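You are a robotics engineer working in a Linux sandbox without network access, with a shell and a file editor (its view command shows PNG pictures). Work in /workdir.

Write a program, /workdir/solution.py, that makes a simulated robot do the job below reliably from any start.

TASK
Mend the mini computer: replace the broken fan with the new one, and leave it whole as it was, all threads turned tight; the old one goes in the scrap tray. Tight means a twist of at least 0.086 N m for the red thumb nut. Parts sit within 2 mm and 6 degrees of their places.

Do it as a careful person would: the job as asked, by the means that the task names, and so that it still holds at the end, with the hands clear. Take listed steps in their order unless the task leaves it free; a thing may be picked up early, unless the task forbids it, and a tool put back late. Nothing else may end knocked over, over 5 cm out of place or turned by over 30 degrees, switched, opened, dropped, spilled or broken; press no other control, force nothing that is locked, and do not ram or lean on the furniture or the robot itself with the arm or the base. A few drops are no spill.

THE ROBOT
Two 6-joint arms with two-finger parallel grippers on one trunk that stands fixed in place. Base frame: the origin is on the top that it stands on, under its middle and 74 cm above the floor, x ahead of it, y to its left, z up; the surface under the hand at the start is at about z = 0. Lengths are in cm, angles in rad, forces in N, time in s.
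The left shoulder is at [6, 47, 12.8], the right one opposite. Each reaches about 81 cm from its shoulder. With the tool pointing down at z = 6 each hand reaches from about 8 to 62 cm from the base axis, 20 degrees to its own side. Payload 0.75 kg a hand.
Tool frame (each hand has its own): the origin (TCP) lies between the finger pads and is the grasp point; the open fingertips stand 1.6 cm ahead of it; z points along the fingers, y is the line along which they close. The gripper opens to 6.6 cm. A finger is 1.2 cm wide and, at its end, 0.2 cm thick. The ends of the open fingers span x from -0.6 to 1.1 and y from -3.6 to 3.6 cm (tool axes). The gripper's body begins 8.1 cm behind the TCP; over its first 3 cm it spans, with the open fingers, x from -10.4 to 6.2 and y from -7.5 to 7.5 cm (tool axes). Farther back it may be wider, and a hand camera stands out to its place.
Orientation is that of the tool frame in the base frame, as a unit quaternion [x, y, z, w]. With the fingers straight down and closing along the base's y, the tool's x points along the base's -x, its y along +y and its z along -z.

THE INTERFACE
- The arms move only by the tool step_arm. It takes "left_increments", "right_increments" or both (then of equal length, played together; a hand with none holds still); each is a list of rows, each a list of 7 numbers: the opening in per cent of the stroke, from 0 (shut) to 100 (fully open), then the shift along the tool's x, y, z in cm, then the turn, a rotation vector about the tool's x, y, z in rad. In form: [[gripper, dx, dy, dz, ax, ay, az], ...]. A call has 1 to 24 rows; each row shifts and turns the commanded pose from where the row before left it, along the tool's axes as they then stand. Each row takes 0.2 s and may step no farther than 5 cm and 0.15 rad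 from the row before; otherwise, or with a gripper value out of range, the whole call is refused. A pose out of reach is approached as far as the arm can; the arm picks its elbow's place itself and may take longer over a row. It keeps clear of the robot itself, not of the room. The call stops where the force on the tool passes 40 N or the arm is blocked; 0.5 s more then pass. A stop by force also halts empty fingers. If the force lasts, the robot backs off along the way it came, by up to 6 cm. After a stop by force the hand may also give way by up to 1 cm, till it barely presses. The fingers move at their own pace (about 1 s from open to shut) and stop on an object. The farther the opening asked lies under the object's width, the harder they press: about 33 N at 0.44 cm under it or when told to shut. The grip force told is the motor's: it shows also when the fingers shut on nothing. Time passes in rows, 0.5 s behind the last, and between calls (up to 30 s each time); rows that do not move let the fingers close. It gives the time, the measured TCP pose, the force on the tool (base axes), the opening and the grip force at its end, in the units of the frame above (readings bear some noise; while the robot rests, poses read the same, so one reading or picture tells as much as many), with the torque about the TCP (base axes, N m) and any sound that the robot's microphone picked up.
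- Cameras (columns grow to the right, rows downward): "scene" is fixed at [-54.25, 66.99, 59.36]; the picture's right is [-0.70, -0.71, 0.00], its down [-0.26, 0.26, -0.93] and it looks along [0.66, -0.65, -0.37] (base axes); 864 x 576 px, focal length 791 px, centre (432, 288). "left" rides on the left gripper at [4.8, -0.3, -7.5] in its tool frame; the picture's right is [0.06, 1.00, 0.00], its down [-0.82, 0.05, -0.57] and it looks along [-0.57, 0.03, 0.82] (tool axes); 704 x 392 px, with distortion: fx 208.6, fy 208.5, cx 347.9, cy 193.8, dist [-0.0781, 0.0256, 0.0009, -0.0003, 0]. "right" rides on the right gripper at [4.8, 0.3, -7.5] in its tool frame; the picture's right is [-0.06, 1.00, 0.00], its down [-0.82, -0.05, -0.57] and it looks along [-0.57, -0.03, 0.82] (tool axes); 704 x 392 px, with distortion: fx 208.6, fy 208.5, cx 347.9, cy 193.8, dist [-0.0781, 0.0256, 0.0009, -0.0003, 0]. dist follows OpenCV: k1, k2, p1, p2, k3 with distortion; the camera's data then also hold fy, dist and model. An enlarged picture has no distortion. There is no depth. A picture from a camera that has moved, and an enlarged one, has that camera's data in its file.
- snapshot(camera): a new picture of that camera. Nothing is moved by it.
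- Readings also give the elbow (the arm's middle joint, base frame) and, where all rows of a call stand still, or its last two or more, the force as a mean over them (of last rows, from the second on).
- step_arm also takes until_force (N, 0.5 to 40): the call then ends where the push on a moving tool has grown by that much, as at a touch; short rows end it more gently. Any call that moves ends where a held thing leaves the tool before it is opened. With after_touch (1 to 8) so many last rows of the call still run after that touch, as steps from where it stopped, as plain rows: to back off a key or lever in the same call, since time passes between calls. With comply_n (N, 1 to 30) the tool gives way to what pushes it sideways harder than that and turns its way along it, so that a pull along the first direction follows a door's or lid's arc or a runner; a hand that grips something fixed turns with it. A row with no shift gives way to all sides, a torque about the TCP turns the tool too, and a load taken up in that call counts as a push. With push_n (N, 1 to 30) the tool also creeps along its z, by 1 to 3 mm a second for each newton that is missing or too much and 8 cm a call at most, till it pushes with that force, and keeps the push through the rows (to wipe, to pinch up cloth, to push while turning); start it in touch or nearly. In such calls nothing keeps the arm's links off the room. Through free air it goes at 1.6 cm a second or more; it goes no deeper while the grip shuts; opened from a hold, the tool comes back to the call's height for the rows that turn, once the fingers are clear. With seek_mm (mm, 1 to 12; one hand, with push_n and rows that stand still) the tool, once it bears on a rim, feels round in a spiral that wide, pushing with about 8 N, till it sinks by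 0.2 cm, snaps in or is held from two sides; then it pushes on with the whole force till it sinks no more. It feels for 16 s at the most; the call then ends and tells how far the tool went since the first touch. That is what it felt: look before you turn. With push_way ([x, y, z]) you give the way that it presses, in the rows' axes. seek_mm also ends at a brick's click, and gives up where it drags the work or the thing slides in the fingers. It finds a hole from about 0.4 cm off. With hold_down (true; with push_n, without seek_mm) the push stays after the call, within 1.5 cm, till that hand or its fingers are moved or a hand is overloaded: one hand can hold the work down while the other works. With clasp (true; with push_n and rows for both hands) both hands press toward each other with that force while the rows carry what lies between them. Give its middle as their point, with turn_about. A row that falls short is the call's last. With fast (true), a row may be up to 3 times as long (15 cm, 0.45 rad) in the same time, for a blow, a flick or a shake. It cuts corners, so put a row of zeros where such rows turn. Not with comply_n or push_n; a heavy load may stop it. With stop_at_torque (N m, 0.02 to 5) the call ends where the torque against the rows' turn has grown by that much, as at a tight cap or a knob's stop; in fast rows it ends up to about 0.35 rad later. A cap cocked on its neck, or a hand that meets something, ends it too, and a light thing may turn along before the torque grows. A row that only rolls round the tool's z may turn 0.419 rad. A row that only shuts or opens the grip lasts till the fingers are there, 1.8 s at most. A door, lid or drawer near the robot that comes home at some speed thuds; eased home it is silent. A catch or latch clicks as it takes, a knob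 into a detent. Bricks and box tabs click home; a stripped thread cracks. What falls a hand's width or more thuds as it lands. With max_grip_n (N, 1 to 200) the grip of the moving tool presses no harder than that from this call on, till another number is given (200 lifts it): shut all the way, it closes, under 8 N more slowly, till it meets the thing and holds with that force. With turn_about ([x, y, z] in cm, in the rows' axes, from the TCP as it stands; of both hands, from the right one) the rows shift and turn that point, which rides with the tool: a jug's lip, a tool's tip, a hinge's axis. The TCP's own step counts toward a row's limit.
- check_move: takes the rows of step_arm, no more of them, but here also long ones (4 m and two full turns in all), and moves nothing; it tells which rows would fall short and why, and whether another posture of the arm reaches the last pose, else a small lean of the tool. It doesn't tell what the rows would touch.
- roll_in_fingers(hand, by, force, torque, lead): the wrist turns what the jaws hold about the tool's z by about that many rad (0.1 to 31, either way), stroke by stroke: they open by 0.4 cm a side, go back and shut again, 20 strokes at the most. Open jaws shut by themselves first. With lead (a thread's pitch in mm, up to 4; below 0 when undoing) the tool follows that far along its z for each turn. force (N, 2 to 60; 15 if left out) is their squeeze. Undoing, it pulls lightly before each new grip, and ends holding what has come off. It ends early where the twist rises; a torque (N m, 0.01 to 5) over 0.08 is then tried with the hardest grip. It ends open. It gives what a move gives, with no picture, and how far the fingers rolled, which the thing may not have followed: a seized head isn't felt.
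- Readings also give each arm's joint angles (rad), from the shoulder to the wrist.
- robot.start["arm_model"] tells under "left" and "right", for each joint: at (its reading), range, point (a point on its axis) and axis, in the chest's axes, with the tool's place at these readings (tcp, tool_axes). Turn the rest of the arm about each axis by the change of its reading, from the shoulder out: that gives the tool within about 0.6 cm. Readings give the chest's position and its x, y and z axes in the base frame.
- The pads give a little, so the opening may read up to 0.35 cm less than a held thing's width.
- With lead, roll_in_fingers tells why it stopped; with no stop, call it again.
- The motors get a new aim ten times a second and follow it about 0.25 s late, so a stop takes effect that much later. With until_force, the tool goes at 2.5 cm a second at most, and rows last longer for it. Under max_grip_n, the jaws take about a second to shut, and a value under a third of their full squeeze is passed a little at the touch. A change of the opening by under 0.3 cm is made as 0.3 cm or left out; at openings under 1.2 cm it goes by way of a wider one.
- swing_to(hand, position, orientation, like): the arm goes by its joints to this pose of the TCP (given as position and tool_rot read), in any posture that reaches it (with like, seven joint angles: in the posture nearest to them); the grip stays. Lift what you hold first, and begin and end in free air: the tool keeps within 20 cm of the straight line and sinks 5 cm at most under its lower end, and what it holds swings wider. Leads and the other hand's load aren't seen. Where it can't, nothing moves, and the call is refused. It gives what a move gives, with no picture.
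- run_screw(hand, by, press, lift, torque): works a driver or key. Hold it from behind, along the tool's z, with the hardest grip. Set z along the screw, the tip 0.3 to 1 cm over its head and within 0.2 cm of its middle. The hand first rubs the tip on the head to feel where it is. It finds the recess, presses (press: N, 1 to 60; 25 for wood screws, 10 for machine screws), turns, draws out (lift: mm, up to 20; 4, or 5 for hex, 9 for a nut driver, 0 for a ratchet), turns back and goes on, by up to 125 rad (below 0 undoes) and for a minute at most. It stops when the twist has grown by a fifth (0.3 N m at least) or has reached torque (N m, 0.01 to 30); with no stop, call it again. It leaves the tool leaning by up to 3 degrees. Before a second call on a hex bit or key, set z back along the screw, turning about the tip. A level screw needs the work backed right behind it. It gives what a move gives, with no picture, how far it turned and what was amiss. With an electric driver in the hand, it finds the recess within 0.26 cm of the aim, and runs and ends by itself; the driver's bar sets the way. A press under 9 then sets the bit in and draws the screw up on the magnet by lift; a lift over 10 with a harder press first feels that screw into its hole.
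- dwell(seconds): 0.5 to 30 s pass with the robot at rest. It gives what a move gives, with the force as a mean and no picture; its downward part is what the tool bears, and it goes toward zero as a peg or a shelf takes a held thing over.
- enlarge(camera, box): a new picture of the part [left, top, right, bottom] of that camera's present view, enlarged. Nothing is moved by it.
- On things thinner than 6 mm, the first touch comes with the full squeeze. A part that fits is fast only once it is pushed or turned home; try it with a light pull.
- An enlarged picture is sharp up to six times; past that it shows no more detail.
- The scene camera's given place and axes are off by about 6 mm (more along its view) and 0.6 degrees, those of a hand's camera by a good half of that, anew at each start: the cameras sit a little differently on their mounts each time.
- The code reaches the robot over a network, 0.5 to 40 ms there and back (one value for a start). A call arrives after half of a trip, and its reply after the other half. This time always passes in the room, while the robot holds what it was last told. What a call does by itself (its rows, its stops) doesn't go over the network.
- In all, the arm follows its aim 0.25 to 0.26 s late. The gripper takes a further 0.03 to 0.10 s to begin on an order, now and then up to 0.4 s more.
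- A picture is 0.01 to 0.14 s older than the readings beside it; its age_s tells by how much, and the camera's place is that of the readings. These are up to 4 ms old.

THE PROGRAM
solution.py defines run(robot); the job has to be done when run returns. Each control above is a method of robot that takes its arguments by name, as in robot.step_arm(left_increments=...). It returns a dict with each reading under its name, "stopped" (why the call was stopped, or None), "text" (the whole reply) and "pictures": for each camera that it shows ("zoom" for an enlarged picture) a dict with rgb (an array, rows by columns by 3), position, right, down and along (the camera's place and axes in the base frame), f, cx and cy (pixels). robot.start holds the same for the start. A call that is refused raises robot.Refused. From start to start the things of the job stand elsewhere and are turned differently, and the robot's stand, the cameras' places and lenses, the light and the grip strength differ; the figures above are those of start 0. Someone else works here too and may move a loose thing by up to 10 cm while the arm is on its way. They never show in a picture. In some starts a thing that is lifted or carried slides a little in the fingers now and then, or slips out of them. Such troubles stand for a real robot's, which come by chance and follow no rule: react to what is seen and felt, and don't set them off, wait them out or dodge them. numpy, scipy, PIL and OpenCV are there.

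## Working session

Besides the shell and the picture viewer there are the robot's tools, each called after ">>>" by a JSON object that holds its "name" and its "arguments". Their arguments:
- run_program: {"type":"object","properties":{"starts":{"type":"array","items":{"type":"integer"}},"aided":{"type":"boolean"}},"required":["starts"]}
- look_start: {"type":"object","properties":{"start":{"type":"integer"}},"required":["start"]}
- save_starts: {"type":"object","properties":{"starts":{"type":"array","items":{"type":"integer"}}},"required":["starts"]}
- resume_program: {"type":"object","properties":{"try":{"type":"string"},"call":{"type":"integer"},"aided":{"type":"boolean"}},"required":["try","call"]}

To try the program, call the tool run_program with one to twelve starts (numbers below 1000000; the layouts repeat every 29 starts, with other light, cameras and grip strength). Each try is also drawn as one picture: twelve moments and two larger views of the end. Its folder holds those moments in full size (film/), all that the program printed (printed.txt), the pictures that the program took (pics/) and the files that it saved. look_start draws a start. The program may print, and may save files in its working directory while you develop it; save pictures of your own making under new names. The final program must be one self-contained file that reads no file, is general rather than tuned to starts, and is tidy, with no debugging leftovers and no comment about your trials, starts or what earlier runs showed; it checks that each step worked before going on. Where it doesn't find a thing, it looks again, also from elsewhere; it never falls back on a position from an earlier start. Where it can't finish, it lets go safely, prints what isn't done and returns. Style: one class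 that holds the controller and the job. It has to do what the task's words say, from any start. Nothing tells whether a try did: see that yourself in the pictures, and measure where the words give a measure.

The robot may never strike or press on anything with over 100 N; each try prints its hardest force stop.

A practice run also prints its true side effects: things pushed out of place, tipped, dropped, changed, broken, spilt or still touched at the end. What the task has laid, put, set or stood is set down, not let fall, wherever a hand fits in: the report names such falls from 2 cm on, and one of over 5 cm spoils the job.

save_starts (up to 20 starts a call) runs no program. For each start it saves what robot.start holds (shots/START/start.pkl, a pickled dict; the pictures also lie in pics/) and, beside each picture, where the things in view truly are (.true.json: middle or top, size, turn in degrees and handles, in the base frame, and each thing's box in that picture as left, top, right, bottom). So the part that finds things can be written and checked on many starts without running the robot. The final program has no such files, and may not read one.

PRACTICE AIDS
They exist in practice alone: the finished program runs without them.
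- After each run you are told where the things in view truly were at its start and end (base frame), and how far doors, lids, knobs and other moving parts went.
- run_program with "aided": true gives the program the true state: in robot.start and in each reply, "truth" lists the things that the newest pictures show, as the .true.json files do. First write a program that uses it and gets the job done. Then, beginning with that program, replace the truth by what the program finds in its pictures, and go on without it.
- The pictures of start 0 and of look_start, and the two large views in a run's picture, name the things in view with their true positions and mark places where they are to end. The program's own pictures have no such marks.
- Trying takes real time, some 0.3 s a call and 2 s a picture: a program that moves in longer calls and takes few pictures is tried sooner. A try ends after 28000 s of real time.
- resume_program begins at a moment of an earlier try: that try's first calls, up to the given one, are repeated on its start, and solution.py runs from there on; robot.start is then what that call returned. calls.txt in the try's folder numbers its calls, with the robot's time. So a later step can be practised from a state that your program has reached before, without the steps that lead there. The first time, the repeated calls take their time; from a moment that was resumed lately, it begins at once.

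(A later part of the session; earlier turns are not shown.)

```bash
cd /workdir; ls; ls dev dev/old; wc -l dev/*.py; cat dev/geo.py dev/things.py
```

```text
dev
m1.png
m2.png
pics
runs
shots
solution.py
start0
summ.py
dev:
T2.npy
Ts.pkl
a1.py
a2.py
a3.py
a4.py
a5.py
a6.py
a7.py
b1.py
b2.py
b3.py
b4.py
b5.py
b6.py
b7.py
both.py
c1.py
c2.py
c3.py
c4.py
c5.py
ctl.py
e1.py
e2.py
e3.py
e4.py
f1.py
f2.py
geo.py
harness.py
job.py
kin.py
mk.py
mont.py
off.py
old
see.py
things.py
v.py
vis0.py
x.py
x1.py
x10.py
x11.py
x12.py
x13.py
x14.py
x2.py
x3.py
x4.py
x5.py
x6.py
x7.py
x8.py
x9.py

dev/old:
ctl.py
geo.py
harness.py
job.py
mk.py
things.py
    17 dev/a1.py
    22 dev/a2.py
    42 dev/a3.py
    16 dev/a4.py
     8 dev/a5.py
    11 dev/a6.py
    52 dev/a7.py
     8 dev/b1.py
    18 dev/b2.py
    22 dev/b3.py
    26 dev/b4.py
    26 dev/b5.py
    16 dev/b6.py
    10 dev/b7.py
    32 dev/both.py
     9 dev/c1.py
     8 dev/c2.py
    17 dev/c3.py
     8 dev/c4.py
     9 dev/c5.py
   240 dev/ctl.py
    32 dev/e1.py
    32 dev/e2.py
    30 dev/e3.py
    11 dev/e4.py
    18 dev/f1.py
    20 dev/f2.py
   387 dev/geo.py
    37 dev/harness.py
   216 dev/job.py
    32 dev/kin.py
    11 dev/mk.py
     8 dev/mont.py
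    51 dev/off.py
   247 dev/see.py
    52 dev/things.py
     7 dev/v.py
    59 dev/vis0.py
    93 dev/x.py
    42 dev/x1.py
    42 dev/x10.py
    30 dev/x11.py
    58 dev/x12.py
    58 dev/x13.py
    61 dev/x14.py
    31 dev/x2.py
    24 dev/x3.py
    17 dev/x4.py
    51 dev/x5.py
    40 dev/x6.py
    23 dev/x7.py
    43 dev/x8.py
    73 dev/x9.py
  2553 total
"""Replace the fan of the mini computer.

Lengths are in cm, angles in rad.  A pose is a 4 x 4 matrix.  A thing's own frame has its origin
in the middle of its underside.
"""
from itertools import product
from types import SimpleNamespace

import cv2
import numpy as np
from scipy.optimize import least_squares
from scipy.spatial.transform import Rotation


# ---------------------------------------------------------------- poses

def pose(shift=(0, 0, 0), turn=(0, 0, 0)):
    """Pose from a position and a rotation vector."""
    T = np.eye(4)
    T[:3, :3] = Rotation.from_rotvec(turn).as_matrix()
    T[:3, 3] = shift
    return T


def level(x, y, z, yaw=0.0):
    return pose((x, y, z), (0, 0, yaw))


def inv(T):
    out = np.eye(4)
    out[:3, :3] = T[:3, :3].T
    out[:3, 3] = -T[:3, :3].T @ T[:3, 3]
    return out


def apply(T, points):
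    return np.asarray(points, float) @ T[:3, :3].T + T[:3, 3]


def turn_of(T):
    return Rotation.from_matrix(T[:3, :3]).as_rotvec()


def yaw_of(T):
    return np.arctan2(T[1, 0], T[0, 0])


def tilt_of(T):
    return np.arccos(min(1.0, T[2, 2]))


def twist(T):
    """Position and rotation vector of a pose, as six numbers."""
    return np.r_[T[:3, 3], turn_of(T)]


def nudge(T, step):
    return T @ pose(step[:3], step[3:])


def wrap(angle, period=2 * np.pi):
    return (angle + period / 2) % period - period / 2


def flat(T, z=0.0):
    """The level pose at that height which lies nearest to T."""
    return level(T[0, 3], T[1, 3], z, yaw_of(T))


DOWN = pose(turn=(0, np.pi, 0))       # fingers down, camera looking along +x


# ---------------------------------------------------------------- kinematics

JOINTS = [0, 1, 3, 4, 5, 6]           # the readings that belong to real joints
STIFFNESS = np.array([43, 265, 227, 78, 37, 10.4])     # of the joints, N m per rad


def forward(arm, q):
    """Tool pose and Jacobian at the joint angles q."""
    R, t, axes, points = np.eye(3), np.zeros(3), [], []
    turns = Rotation.from_rotvec(arm.axes * (q - arm.zero)[:, None]).as_matrix()
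    for axis, point, turn in zip(arm.axes, arm.points, turns):
        axes.append(R @ axis)
        points.append(R @ point + t)
        t = t + R @ (point - turn @ point)
        R = R @ turn
    T = np.eye(4)
    T[:3, :3], T[:3, 3] = R, t
    T = T @ arm.tool
    return T, np.vstack([np.cross(axes, T[:3, 3] - np.array(points)).T, np.transpose(axes)])


def inverse(arm, goal, q):
    """Joint angles near q that give the tool pose, or None."""
    q = np.array(q, float)
    for _ in range(60):
        T, jacobian = forward(arm, q)
        miss = np.r_[goal[:3, 3] - T[:3, 3], turn_of(goal @ inv(T))]
        if np.abs(miss).max() < 1e-6:
            return q
        step = np.linalg.lstsq(jacobian, miss, rcond=None)[0]
        q += step * min(1.0, 0.3 / np.abs(step).max())
    return None


def give(arm, q, point):
    """How far the joints, and a point on the tool, give way to one newton that pushes it upward."""
    T, jacobian = forward(arm, q)
    lever = jacobian[2] + np.cross(jacobian[3:].T, point - T[:3, 3])[:, 2]
    turns = lever / 100 / STIFFNESS
    return turns, lever @ turns


# ---------------------------------------------------------------- outlines and solids
# An outline is an array of edge points: position, tangent and the normal of the face that must
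# be turned to the camera for the point to show.

UP = (0, 0, 1)


def line(a, b, n, face=UP):
    a, b = np.array(a, float), np.array(b, float)
    along = (np.arange(n) + 0.5) / n
    return np.c_[a + np.outer(along, b - a), np.tile(np.r_[(b - a) / np.linalg.norm(b - a), face], (n, 1))]


def ring(x, y, z, radius, n, side=0):
    """A level circle; side is 1 for the foot of an outer wall and -1 for that of an inner wall."""
    a = (np.arange(n) + 0.5) / n * 2 * np.pi
    c, s, o = np.cos(a), np.sin(a), np.zeros(n)
    return np.c_[x + radius * c, y + radius * s, o + z, -s, c, o, side * c, side * s, o + (side == 0)]


def rectangle(half_x, half_y, z, corner, n):
    return np.vstack([side for s in (1, -1) for side in (
        line((s * half_x, corner - half_y, z), (s * half_x, half_y - corner, z), n),
        line((corner - half_x, s * half_y, z), (half_x - corner, s * half_y, z), n))])


def moved(T, outline):
    R = T[:3, :3].T
    return np.c_[apply(T, outline[:, :3]), outline[:, 3:6] @ R, outline[:, 6:] @ R]


def fourfold(*outlines):
    return np.vstack([moved(level(0, 0, 0, k * np.pi / 2), o) for k in range(4) for o in outlines])


def block(half_x, half_y, low, high):
    return np.array([(x, y, z) for x in (-half_x, half_x) for y in (-half_y, half_y) for z in (low, high)])


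def drum(x, y, radius, low, high):
    return np.vstack([ring(x, y, z, radius, 16)[:, :3] for z in (low, high)])


def room(points, blocks):
    """Each point's distance from the nearest of the blocks, given as (pose, corner points)."""
    gaps = []
    for frame, solid in blocks:
        local = apply(inv(frame), points)
        gaps.append(np.linalg.norm(local - np.clip(local, solid.min(0), solid.max(0)), axis=-1))
    return np.min(gaps, 0)


# ---------------------------------------------------------------- the hand

TIP = 1.6                             # fingertips ahead of the TCP
TIP_NEAR, TIP_FAR, TIP_THICK = 0.871, -0.132, 0.155


def finger_outline(width):
    parts = []
    for s in (1, -1):
        near, far = np.array([TIP_NEAR, s * width / 2, TIP]), np.array([TIP_FAR, s * width / 2, TIP])
        back = near + (0, s * TIP_THICK, 0)
        up_back, up_far = np.array([0.182, s * 0.509, -1]), np.array([-0.349, s * 0.098, -1])
        face = (1, 0, -1)
        parts += [line(0.9 * near + 0.1 * far, 0.1 * near + 0.9 * far, 20, face),
                  line(back + 0.08 * up_back, back + 0.9 * up_back, 20, face),
                  line(far + 0.1 * up_far, far + 2.0 * up_far, 20, face)]
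    return np.vstack(parts)


def finger_solids(width):
    """Corner points of convex solids that cover what the fingers hide from the hand camera."""
    solids = []
    for s in (1, -1):
        y = width / 2
        tip = [(TIP_NEAR, y, TIP), (TIP_FAR, y, TIP), (TIP_NEAR, y + TIP_THICK, TIP),
               (1.8, y + 2.7, -3.4), (-2.6, y + 0.6, -5.4), (1.9, y + 0.5, -4.0)]
        root = [(2.85, y + 0.5, -4.2), (2.85, y + 3.6, -4.2), (-2.6, y + 0.6, -5.4),
                (2.0, y + 6.0, -6.0), (2.0, y + 0.5, -7.0)]
        solids += [np.array(tip) * (1, s, 1), np.array(root) * (1, s, 1)]
    return solids


def hand_solids(opening):
    """Blocks that cover the hand: the fingers in slices, their rail, the camera, a bracket, the wrist."""
    spans = [(max(TIP_FAR - 0.35 * back, -2.6), min(TIP_NEAR + 0.18 * back, 2.6),
              min(opening / 2 + TIP_THICK + 0.51 * back, 7.5), TIP - back, TIP - back + 0.5)
             for back in np.arange(0.5, 10.1, 0.5)]
    spans += [(-2.6, 2.6, 7.5, -11.1, -8.1), (2.6, 6.2, 1.6, -11.1, -7.0),
              (-10.4, -2.6, 2.2, -13.5, -9.5), (-3.8, 3.8, 3.8, -22.0, -11.1)]
    return [block((near - far) / 2, half, low, high) + ((near + far) / 2, 0, 0) for far, near, half, low, high in spans]


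def hand_points(opening):
    """Points spread through the hand, at most 1.5 cm apart."""
    grids = [np.meshgrid(*(np.linspace(low, high, int((high - low) / 1.5) + 2)
                           for low, high in zip(solid.min(0), solid.max(0)))) for solid in hand_solids(opening)]
    return np.vstack([np.reshape(grid, (3, -1)).T for grid in grids])


def leaning(point, bearing, tilt, back=0.0):
    """Pose of the tool that points at a point along a bearing, tilted from the upright, from that far back."""
    return level(*point, bearing) @ pose(turn=(0, -tilt, 0)) @ DOWN @ pose((-TIP_NEAR, 0, -TIP - back))


# ---------------------------------------------------------------- pictures

def project(pic, points):
    """Pixels of points that are given in the camera's frame."""
    u = points[..., :2] / np.maximum(points[..., 2:], 0.05)
    if pic.get('dist') is not None:
        k1, k2, p1, p2, k3 = pic['dist']
        x, y = u[..., 0], u[..., 1]
        r2 = np.minimum(x * x + y * y, 6.0)
        s = 1 + r2 * (k1 + r2 * (k2 + r2 * k3))
        u = np.stack([x * s + 2 * p1 * x * y + p2 * (r2 + 2 * x * x),
                      y * s + 2 * p2 * x * y + p1 * (r2 + 2 * y * y)], -1)
    return u * (pic['f'], pic.get('fy', pic['f'])) + (pic['cx'] - 0.5, pic['cy'] - 0.5)


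def view_of(pic, camera, solids=()):
    """A picture made ready for edge finding; solids (camera frame) hide what lies behind them."""
    rgb = np.asarray(pic['rgb'])
    view = SimpleNamespace(pic=pic, camera=camera, rgb=rgb, free=np.ones(rgb.shape[:2], np.uint8))
    view.smooth = cv2.GaussianBlur(np.sqrt(rgb.astype(np.float32) * 255 + 255), (0, 0), 0.8)
    view.free[:3] = view.free[-3:] = view.free[:, :3] = view.free[:, -3:] = 0
    return hiding(view, solids)


def hiding(view, solids):
    """The same view with more solids (camera frame) masked out."""
    free = view.free.copy()
    for solid in solids:
        hull = cv2.convexHull(np.clip(project(view.pic, solid), -20000, 20000).round().astype(np.int32))
        cv2.fillConvexPoly(free, hull, 0)
        cv2.polylines(free, [hull], True, 0, 7)
    return SimpleNamespace(**{**vars(view), 'free': free})


def showing(view, outline, T):
    """The points of an outline that the view shows, with the thing at T in the camera's frame."""
    seen = moved(T, outline)
    u = project(view.pic, seen[:, :3]).round().astype(int)
    h, w = view.free.shape
    ok = (seen[:, 2] > 1) & (u >= 0).all(1) & (u[:, 0] < w) & (u[:, 1] < h)
    ok &= (seen[:, :3] * seen[:, 6:]).sum(1) < -0.06 * np.linalg.norm(seen[:, :3], axis=1)
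    ok[ok] = view.free[u[ok, 1], u[ok, 0]] > 0
    return outline[ok]


def nearest_edges(view, outline, T, reach):
    """Search across each outline point for a picture edge: its pixel, the normal, and if found."""
    u = project(view.pic, apply(T, outline[:, :3]))
    along = project(view.pic, apply(T, outline[:, :3] + 0.01 * outline[:, 3:6])) - u
    along /= np.linalg.norm(along, axis=1, keepdims=True) + 1e-12
    normal = np.c_[along[:, 1], -along[:, 0]]
    steps = np.arange(-reach - 1, reach + 1.01, 0.5)
    grid = (u[:, None, None] + steps[None, :, None, None] * normal[:, None, None]
            + np.array([-1.5, 0, 1.5])[None, None, :, None] * along[:, None, None])
    grid = grid.astype(np.float32).reshape(len(u), -1, 2)
    strip = cv2.remap(view.smooth, grid[..., 0], grid[..., 1], cv2.INTER_LINEAR, borderMode=cv2.BORDER_REPLICATE)
    strip = strip.reshape(len(u), len(steps), 3, 3).mean(2)
    slope = np.linalg.norm(strip[:, 2:] - strip[:, :-2], axis=2)
    steps, inner = steps[1:-1], slope[:, 1:-1]
    peaks = (inner >= slope[:, 2:]) & (inner > slope[:, :-2]) & (inner > 2.0)
    merit = peaks * np.sqrt(inner) * np.exp(-0.5 * (steps[1:-1] / (0.7 * reach)) ** 2)
    k, i = merit.argmax(1) + 1, np.arange(len(u))
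    a, b, c = slope[i, k - 1], slope[i, k], slope[i, k + 1]
    offset = steps[k] + 0.25 * np.clip((a - c) / np.minimum(a - 2 * b + c, -1e-9), -1, 1)
    return u + offset[:, None] * normal, normal, merit.max(1) > 0


def fit(view, outline, start, spread, reaches=(6, 4, 3, 2, 2)):
    """Fit a thing's pose (camera frame) to the picture's edges.

    spread tells how far the pose may lie from start, along and about the thing's own axes.
    Gives the pose and the share of the visible outline that lies on edges.
    """
    T, prior = start, np.diag(1 / np.square(spread))
    for reach in reaches:
        seen = showing(view, outline, T)
        if len(seen) < 12:
            return T, 0.0
        points = seen[:, :3]
        edge, normal, found = nearest_edges(view, seen, T, reach)
        for _ in range(3):
            u = project(view.pic, apply(T, points))
            miss = ((edge - u) * normal).sum(1)
            slopes = np.stack([((project(view.pic, apply(nudge(T, d), points)) - u) * normal).sum(1)
                               for d in np.eye(6) * 1e-4], 1) * 1e4
            weight = found / (1 + (miss / (0.25 * reach)) ** 2) / (0.5 * reach) ** 2
            T = nudge(T, np.linalg.solve(slopes.T @ (slopes * weight[:, None]) + prior,
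                                         slopes.T @ (weight * miss) - prior @ twist(inv(start) @ T)))
    return T, float(np.mean(found & (np.abs(miss) < 0.8)))


def from_above(view, frame, half, cell):
    """The picture laid out on a square of the xy plane of frame, and which cells it shows."""
    g = np.arange(-half, half + cell / 2, cell)
    x, y = np.meshgrid(g, g)
    points = apply(inv(view.camera) @ frame, np.stack([x, y, 0 * x], -1))
    u = project(view.pic, points).astype(np.float32)
    blur = 0.4 * cell * view.pic['f'] / max(np.median(points[..., 2]), 5.0)
    smooth = cv2.GaussianBlur(view.smooth, (0, 0), blur) if blur > 0.8 else view.smooth
    shown = cv2.remap(view.free, u[..., 0], u[..., 1], cv2.INTER_NEAREST) * (points[..., 2] > 1)
    return cv2.remap(smooth, u[..., 0], u[..., 1], cv2.INTER_LINEAR, borderMode=cv2.BORDER_REPLICATE), shown


def tinted(image, hue):
    """Which pixels of a smoothed picture are strongly coloured in that hue (degrees)."""
    hsv = cv2.cvtColor(np.square(image / 256), cv2.COLOR_RGB2HSV)
    return (np.abs(wrap(hsv[..., 0] - hue, 360)) < 18) & (hsv[..., 1] > 0.4)


def matches(view, model, frame, reach, yaws, cell, count, apart):
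    """Poses on the plane of frame where the model's top edges lie on picture edges, the best first."""
    outline = model.parts[0][0]
    top = outline[(np.abs(outline[:, 2] - model.height) < 0.2) & (outline[:, 8] > 0.5)]
    size = int(np.ceil(np.hypot(top[:, 0], top[:, 1]).max() / cell)) + 1
    steps = int(np.ceil(reach / cell))
    image, shown = from_above(view, frame @ level(0, 0, model.height), (size + steps) * cell, cell)
    gx, gy = (cv2.Sobel(image, cv2.CV_32F, *d, scale=1 / 8) for d in ((1, 0), (0, 1)))
    gain = shown / ((gx * gx + gy * gy).sum(2) + 9.0)
    field = np.dstack([(gx * gx - gy * gy).sum(2) * gain, 2 * (gx * gy).sum(2) * gain]).astype(np.float32)
    field = cv2.GaussianBlur(field, (0, 0), 0.7)
    scores = []
    for yaw in yaws:
        turned = moved(level(0, 0, 0, yaw), top)
        col, row = (turned[:, :2] / cell + size).round().astype(int).T
        tx, ty = turned[:, 3], turned[:, 4]
        stencil = np.zeros((2 * size + 1, 2 * size + 1, 2), np.float32)
        np.add.at(stencil, (row, col), np.c_[ty * ty - tx * tx, -2 * tx * ty] / len(top))
        scores.append(cv2.matchTemplate(field, stencil, cv2.TM_CCORR))
    best, which = np.max(scores, 0), np.argmax(scores, 0)
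    if model.hue is not None:
        share = cv2.blur((tinted(image, model.hue) * shown).astype(np.float32), (int(1.5 * size),) * 2)
        best *= np.minimum(share[size:-size, size:-size] / 0.15, 1)
    found = []
    for _ in range(count):
        row, col = np.unravel_index(best.argmax(), best.shape)
        if best[row, col] < 0.1:
            break
        found.append(frame @ level((col - steps) * cell, (row - steps) * cell, 0, yaws[which[row, col]]))
        cv2.circle(best, (int(col), int(row)), int(apart / cell), 0, -1)
    return found


def track(view, model, T, spread, reaches=(6, 4, 3, 2, 2), parts=None):
    """Fit a model, or only its first parts, starting from the pose T (camera frame)."""
    middle = level(0, 0, model.height)
    outline = np.vstack([showing(hiding(view, [apply(T, s) for s in solids]), part, T)
                         for part, solids in model.parts[:parts]])
    T, share = fit(view, moved(inv(middle), outline), T @ middle, spread, reaches)
    return T @ inv(middle), share


def locate(view, model, guess, reach, turn, doubt):
    """Search a view for a model near a guess (base frame); doubt is that of the camera's tilt.

    Gives the best pose (camera frame) and its share of edges.
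    """
    spread = (0.5, 0.5, 0.2 + 15 * doubt, doubt, doubt, 0.1)
    yaws = np.arange(-int(turn / 0.06), int(turn / 0.06) + 1) * 0.06
    best = (None, 0.0)
    for rise in sorted(np.arange(-4, 5) * 0.45, key=abs)[:1 + 2 * int(1 + 45 * doubt)]:
        for place in matches(view, model, guess @ level(0, 0, rise), reach, yaws, model.cell, 2, 0.6):
            T, share = track(view, model, inv(view.camera) @ place, spread, (8, 6, 4, 3, 2), 1)
            if share > 0.4:
                best = max(best, track(view, model, T, spread, (8, 5, 3, 2, 2)), key=lambda found: found[1])
            if best[1] > 0.8:
                return best
    return best


# ---------------------------------------------------------------- the things
# A model has parts, each an outline with the solids that can hide it; the first part is the one
# searched for, on a grid of that cell size.  period is the turn after which it looks the same.

HALF = 2.5                            # half the side of the fans, the filter and the guard
STUDS = np.array([(-2.0, -2.0, 0.0), (2.0, 2.0, 0.0)])
CASE_TOP, SINK_TOP, STUD_TOP = 3.97, 5.2, 8.8
NUT_RADIUS, NUT_HEIGHT = 0.8, 1.1
TRAY_FLOOR = 0.4


def plate_outline(height, opening):
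    return np.vstack([fourfold(line((HALF, -2.1, height), (HALF, 2.1, height), 30), ring(2, 2, height, 0.22, 16)),
                      ring(0, 0, height, opening, 100)])


CASE = rectangle(7.975, 6.47, CASE_TOP, 0.5, 55)
CASE_SOLID, STACK_SOLID = block(8, 6.5, 0, CASE_TOP), block(2.7, 2.7, 0, STUD_TOP)
GUARD = np.vstack([plate_outline(0.5, 2.18)]
                  + [ring(0, 0, 0.33, r + s, n) for r, n in ((0.6, 16), (1.145, 28), (1.69, 40)) for s in (-0.09, 0.09)])
FILTER = plate_outline(0.6, 2.285)
FAN = np.vstack([plate_outline(1.5, 2.28), ring(0, 0, 1.47, 0.905, 48), ring(0, 0, 1.47, 0.2, 12)])
NUT = np.vstack([ring(0, 0, NUT_HEIGHT - 0.02, 0.78, 48), ring(0, 0, NUT_HEIGHT - 0.02, 0.225, 16)])
TRAY = rectangle(5.45, 6.45, 2.75, 1.2, 40)


def new_thing(name, outline, solid, period, hue=None, cell=0.06, bite=0.0, stud=None):
    """pose is where the thing lies loose, place where it sits in the computer's frame, and bite how
    far the fingertips reach down past its top when they take it."""
    return SimpleNamespace(name=name, parts=[(outline, [])], solid=solid, height=solid[:, 2].max(),
                           width=np.ptp(solid[:, 0]).round(1), period=period, hue=hue, cell=cell, bite=bite,
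                           stud=stud, pose=None, place=None)


def new_plate(name, outline, height, bite, hue=None):
    return new_thing(name, outline, block(HALF, HALF, 0, height), np.pi / 2, hue, bite=bite)


def new_nut(stud):
    solid = np.vstack([drum(0, 0, NUT_RADIUS, 0, NUT_HEIGHT), ((NUT_RADIUS, 0, 0), (-NUT_RADIUS, 0, 0))])
    return new_thing('thumb nut', NUT, solid, 0.0, hue=0, cell=0.05, bite=0.72, stud=stud)


def grip_on(thing, yaw, shift=(0, 0, 0)):
    """The tool's pose in the frame of a thing that it takes, the pads' middle as near to shift as can be.

    A nut is taken in line with the wrist instead.
    """
    ahead = 0.0 if thing.stud is not None else (np.cos(yaw), np.sin(yaw), 0) @ np.array(shift) + 0.37
    return level(0, 0, thing.height - thing.bite + TIP, yaw) @ DOWN @ pose((-ahead, 0, 0))
```

```bash
cd /workdir; cat dev/ctl.py
```

```text
MOUNTS = {'left': pose((4.8, -0.29, -7.43), np.radians((-28.07, -26.42, 83.60))),
          'right': pose((4.8, 0.29, -7.43), np.radians((-26.90, -28.50, 90.23)))}
MAST = [(np.eye(4), block(5, 5, 0, 6)), (np.eye(4), block(3, 3, 0, 60))]
DITHER = np.array([0.016, 0.026, -0.021, 0.031, 0.023, 0.039])     # beyond each joint's friction
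QUARTERS = np.arange(4) * np.pi / 2
REACH = 59.5                          # from shoulder to wrist, with the elbow still bent a little
WRIST = (0, 0, -20)                   # in the tool's frame
ROLL = 2.9                            # how far the wrist is rolled either way
FULL_OPEN = 6.6
HARDEST = 200                         # a grip limit that limits nothing
CLEAR = 13.0                          # at this height the tool passes over everything with its load
HOLD_TILT, HOLD_FORCE = 1.08, 32.0    # of the hand that holds the computer down


class Mender:
    """Works both arms.  The worker does all the work on the computer; the helper holds it down and
    carries what lies beyond the worker's reach.  A step that goes wrong raises RuntimeError."""

    def __init__(self, robot):
        self.robot = robot
        self.now = robot.start
        self.arms = [self.new_arm(hand) for hand in ('left', 'right')]
        self.worker, self.helper = self.arms
        self.scene = SimpleNamespace(hand='scene', doubt=0.02, held=None)
        self.pc = None
        self.binding = STUDS[0]       # the stud on which plates are taken to bind, till one shows otherwise
        self.draw_yaw = 0.0           # the worker's yaw over the computer while the helper holds it
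        self.pressing = None          # the helper's way back while it does
        self.tray = new_thing('scrap tray', TRAY, block(5.5, 6.5, 0, 2.8), np.pi, hue=46, cell=0.12)
        self.old_fan = new_plate('broken fan', FAN, 1.5, 1.1)
        self.new_fan = new_plate('new fan', FAN, 1.5, 1.1, hue=18)
        self.filter = new_plate('dust filter', FILTER, 0.6, 0.42, hue=215)
        self.guard = new_plate('finger guard', GUARD, 0.5, 0.34)
        self.nuts = [new_nut(stud) for stud in STUDS]
        self.things = [self.old_fan, self.new_fan, self.filter, self.guard, *self.nuts, self.tray]
        for thing in (self.old_fan, self.filter, self.guard, *self.nuts):
            thing.place = self.seat(thing)

    def new_arm(self, hand):
        """An arm's model and state.  aim is the joint angles last commanded, lag how far the joints
        sag behind it, offset the error of their readings, hold the pose of the held thing in the hand."""
        model, chest = self.now['arm_model'][hand], np.array(self.now['chest position'])
        tool = pose(model['tcp'] + chest, Rotation.from_matrix(np.transpose(model['tool_axes'])).as_rotvec())
        axes, points = np.array(model['axis'])[JOINTS], np.array(model['point'])[JOINTS] + chest
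        axes[5], points[5] = -tool[:3, 2], tool[:3, 3]
        arm = SimpleNamespace(
            hand=hand, zero=np.array(model['at'])[JOINTS], limits=np.array(model['range'])[JOINTS], points=points,
            axes=axes / np.linalg.norm(axes, axis=1, keepdims=True), tool=tool, shoulder=np.r_[points[0, :2], chest[2]],
            offset=np.zeros(6), lag=np.zeros(6), mount=MOUNTS[hand], doubt=0.08, opening=FULL_OPEN,
            held=None, hold=None, parked=False, gauged=False)
        arm.aim = self.joints(arm)
        return arm

    def other(self, arm):
        return self.helper if arm is self.worker else self.worker

    # ------------------------------------------------------------ readings
    def joints(self, arm):
        """Joint angles as read, taken from the pose reading, which is the finer one."""
        rough = np.array(self.now[arm.hand + '_joint angles'])[JOINTS]
        read = pose(self.now[arm.hand + '_position'], Rotation.from_quat(self.now[arm.hand + '_tool_rot']).as_rotvec())
        fine = inverse(arm, read, rough)
        return rough if fine is None else fine

    def tool(self, arm):
        return forward(arm, self.joints(arm) + arm.offset)[0]

    def width(self, arm):
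        return self.now[arm.hand + '_gripper_width']

    def lift(self, arm):
        """The upward force on the tool."""
        return self.now.get(arm.hand + '_mean force', self.now[arm.hand + '_ft_force'])[2]

    # ------------------------------------------------------------ motion
    def play(self, arm, path, **options):
        """Lead the aim through joint angles, one row each."""
        rows = []
        for q in path:
            step = twist(inv(forward(arm, arm.aim)[0]) @ forward(arm, q)[0])
            most = 0.41 if np.abs(step[:5]).max() < 1e-7 else 0.14
            pieces = int(max(np.linalg.norm(step[:3]) / 4.5, np.abs(q - arm.aim).max() / 0.41,
                             np.linalg.norm(step[3:]) / most)) + 1
            places = [forward(arm, arm.aim + (q - arm.aim) * k / pieces)[0] for k in range(pieces + 1)]
            rows += [[100 * arm.opening / FULL_OPEN, *twist(inv(a) @ b).round(6).tolist()]
                     for a, b in zip(places, places[1:])]
            arm.aim = np.array(q)
        for first in range(0, len(rows), 24):
            self.now = self.robot.step_arm(**{arm.hand + '_increments': rows[first:first + 24]}, **options)
            if self.now['stopped'] or 'out of reach' in self.now['text']:
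                print('CUT', self.now['stopped'], [l for l in self.now['text'].split('\n') if 'out of reach' in l])  #D
                arm.aim, arm.lag = self.joints(arm), np.zeros(6)
                raise RuntimeError(f"the {arm.hand} arm stopped: {self.now['stopped'] or 'out of reach'}")

    def glide(self, arm, end, rows, **options):
        """Lead the aim evenly to those joint angles and let the arm catch up."""
        self.play(arm, [arm.aim + (end - arm.aim) * min(1, (k + 1) / rows) for k in range(rows + 2)], **options)

    def aimed(self, arm):
        """The true pose of the tool that the aim stands for."""
        return forward(arm, arm.aim - arm.lag + arm.offset)[0]

    def aim_for(self, arm, goal, near=None):
        """The aim that brings the tool to a true pose."""
        q = inverse(arm, goal, (arm.aim if near is None else near) - arm.lag + arm.offset)
        if q is None:
            raise RuntimeError('a place is out of reach')
        return q - arm.offset + arm.lag

    def move(self, arm, goal, stride=2.5):
        """Go along a straight line to a true pose, rolling the way that the wrist's range allows."""
        start = self.aimed(arm)
        shift, turn = goal[:3, 3] - start[:3, 3], turn_of(inv(start) @ goal)
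        n = int(max(np.linalg.norm(shift) / 2, np.linalg.norm(turn) / 0.3)) + 1
        knots = [arm.aim]
        for s in np.arange(1, n + 1) / n:
            knots.append(self.aim_for(arm, pose(shift * s) @ start @ pose(turn=turn * s), knots[-1]))
        knots = np.array(knots)
        unwind = np.clip(wrap(knots[-1, 5]), -3.0, 3.0) - knots[-1, 5]
        knots[:, 5] += np.linspace(0, unwind, n + 1)
        rows = int(max(np.linalg.norm(shift) / stride, np.linalg.norm(turn + (0, 0, unwind)) / 0.13)) + 1
        at = np.arange(1, rows + 3) / rows * n
        self.play(arm, np.transpose([np.interp(at, np.arange(n + 1), k) for k in knots.T]))

    def swing(self, arm, q):
        """Go to an aim joint by joint, as is needed to bend the wrist over to its other side."""
        T = forward(arm, q)[0]
        self.now = self.robot.swing_to(hand=arm.hand, position=T[:3, 3].tolist(), like=np.insert(q, 2, 0).tolist(),
                                       orientation=Rotation.from_matrix(T[:3, :3]).as_quat().tolist())
        arm.aim, arm.lag = q, np.zeros(6)
        if self.now['stopped'] or np.abs(self.joints(arm) - q).max() > 0.3:
            print('SWING', q, self.joints(arm), self.now['stopped'])  #D
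            arm.aim = self.joints(arm)
            raise RuntimeError(f'the {arm.hand} arm did not swing round')

    def shake(self, arm, end, size=1.0, rows=22):
        """Take the aim to end under a dying dither, which leaves no joint held off by its friction."""
        start = arm.aim
        self.play(arm, [start + (end - start) * min(1, (k + 1) / 6) + DITHER * size * (-1) ** k * (1 - k / rows)
                        for k in range(rows)] + [end, end])

    def settle(self, arm, goal, within=0.1, height=0.2, tries=8):
        """Bring the tool to a true pose, that closely sideways and in height."""
        for n in range(tries):
            self.shake(arm, self.aim_for(arm, goal))
            arm.lag = np.clip(arm.lag + (arm.aim - self.joints(arm) - arm.lag) * max(0.8 / (n + 1), 0.25), -0.04, 0.04)
            miss = twist(inv(goal) @ self.tool(arm))
            if np.linalg.norm(miss * (1, 1, 0, 2, 2, 2)) < within and abs(miss[2]) < height:
                break
        print('  settle', n + 1, (miss * MM).round(1))  #D
        if np.linalg.norm(miss[:3]) > 0.5:
            raise RuntimeError(f'the {arm.hand} hand does not get to its place')

    def dip(self, arm, depth):
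        """Lower the aim by the shoulder alone, which disturbs the tool's place sideways the least."""
        self.glide(arm, arm.aim - depth / forward(arm, arm.aim)[1][2, 1] * np.eye(6)[1], int(abs(depth) / 0.1) + 1)

    def roll(self, arm, end, stride=0.4):
        self.glide(arm, np.r_[arm.aim[:5], end], int(abs(end - arm.aim[5]) / stride) + 1)

    def jaws(self, arm, opening, **options):
        arm.opening = opening
        self.play(arm, [arm.aim] * 3, **options)

    # ------------------------------------------------------------ getting about
    def bearing(self, arm, T):
        """The direction in which a place lies from the arm's shoulder."""
        return np.arctan2(*(T[:3, 3] - arm.shoulder)[1::-1])

    def distance(self, arm, T):
        return np.hypot(*(T[:3, 3] - arm.shoulder)[:2])

    def roll_for(self, arm, goal):
        """How far the wrist is rolled with the tool pointing down at that pose."""
        return abs(wrap(yaw_of(goal @ DOWN) - self.bearing(arm, goal)))

    def excess(self, arm, goal):
        """By how much a pose lies too far out, as a level shift."""
        wrist = apply(goal, WRIST) - arm.shoulder
        return wrist * (1, 1, 0) * max(0.0, 1 - np.sqrt(max(REACH ** 2 - wrist[2] ** 2, 0)) / np.hypot(*wrist[:2]))

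    def drawn_in(self, arm, goal):
        return pose(-self.excess(arm, goal)) @ goal

    def rise(self, arm, height):
        here = self.aimed(arm)
        if here[2, 3] < height - 0.3:
            self.move(arm, self.drawn_in(arm, level(0, 0, height - here[2, 3]) @ here), 1.0)

    def travel(self, arm, goal):
        """Go to a pose over the things on the table and round the mast, the other arm out of the way."""
        if self.pressing is None:
            self.park(self.other(arm))
        arm.parked = False
        self.cross(arm, goal)

    def cross(self, arm, goal):
        self.rise(arm, CLEAR)
        above = self.drawn_in(arm, level(0, 0, max(0.0, CLEAR - goal[2, 3])) @ goal)
        here = self.aimed(arm)
        way = above[:3, 3] - here[:3, 3]
        share = -here[:2, 3] @ way[:2] / (way[:2] @ way[:2] + 1e-9)
        nearest = here[:3, 3] + share * way
        if 0.1 < share < 0.9 and np.hypot(*nearest[:2]) < 15:
            nearest[:2] *= 16 / np.hypot(*nearest[:2])
            self.move(arm, self.drawn_in(arm, level(*nearest, self.bearing(arm, pose(nearest))) @ DOWN))
        self.move(arm, above)
        if goal[2, 3] < CLEAR:
            self.move(arm, self.drawn_in(arm, goal), 1.0)

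    def park(self, arm):
        if not arm.parked:
            self.cross(arm, level(28, 0.85 * arm.shoulder[1], 28) @ DOWN)
            arm.parked = True

    def obstacles(self, but=None):
        loose = [(thing.pose, thing.solid) for thing in self.things if thing.pose is not None and thing is not but]
        return MAST + [(self.pc, CASE_SOLID), (self.pc, STACK_SOLID)] + loose

    def easiest(self, arm, goals, but=None):
        """The index of the tool pose that has the most room and needs the least roll and stretch."""
        points, blocks = hand_points(FULL_OPEN), self.obstacles(but)
        return int(np.argmax([min(room(apply(goal, points), blocks).min(), 2.5) - 0.25 * self.roll_for(arm, goal)
                              - 9 * (self.roll_for(arm, goal) > 2.75)
                              - 3 * np.linalg.norm(self.excess(arm, level(0, 0, 4) @ goal)) for goal in goals]))

    def free_spot(self, shared):
        """A bare place on the robot's side of the table, which both arms reach if it is to be shared."""
        spots = np.array([(x, y, 1.0) for x in range(0, 24) for y in range(-40, 41)])
        near, far = (np.hypot(*(spots - arm.shoulder)[:, :2].T) for arm in (self.worker, self.helper))
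        stretch = np.maximum(near, far) if shared else near
        merit = (np.minimum(room(spots, self.obstacles()), 8.5) - 2 * np.maximum(15 - np.hypot(*spots[:, :2].T), 0)
                 - 2 * np.maximum(22 - np.minimum(near, far), 0) - 0.5 * np.maximum(spots[:, 0] - 19, 0)
                 - 0.1 * np.maximum(stretch - 40, 0) - 3 * np.maximum(stretch - 55, 0)
                 - 0.03 * np.hypot(*(spots - self.pc[:3, 3])[:, :2].T))
        if not shared:
            merit -= 0.5 * np.maximum(self.distance(self.helper, self.pc) + 5 - far, 0)
        return level(*spots[merit.argmax(), :2], 0)
```

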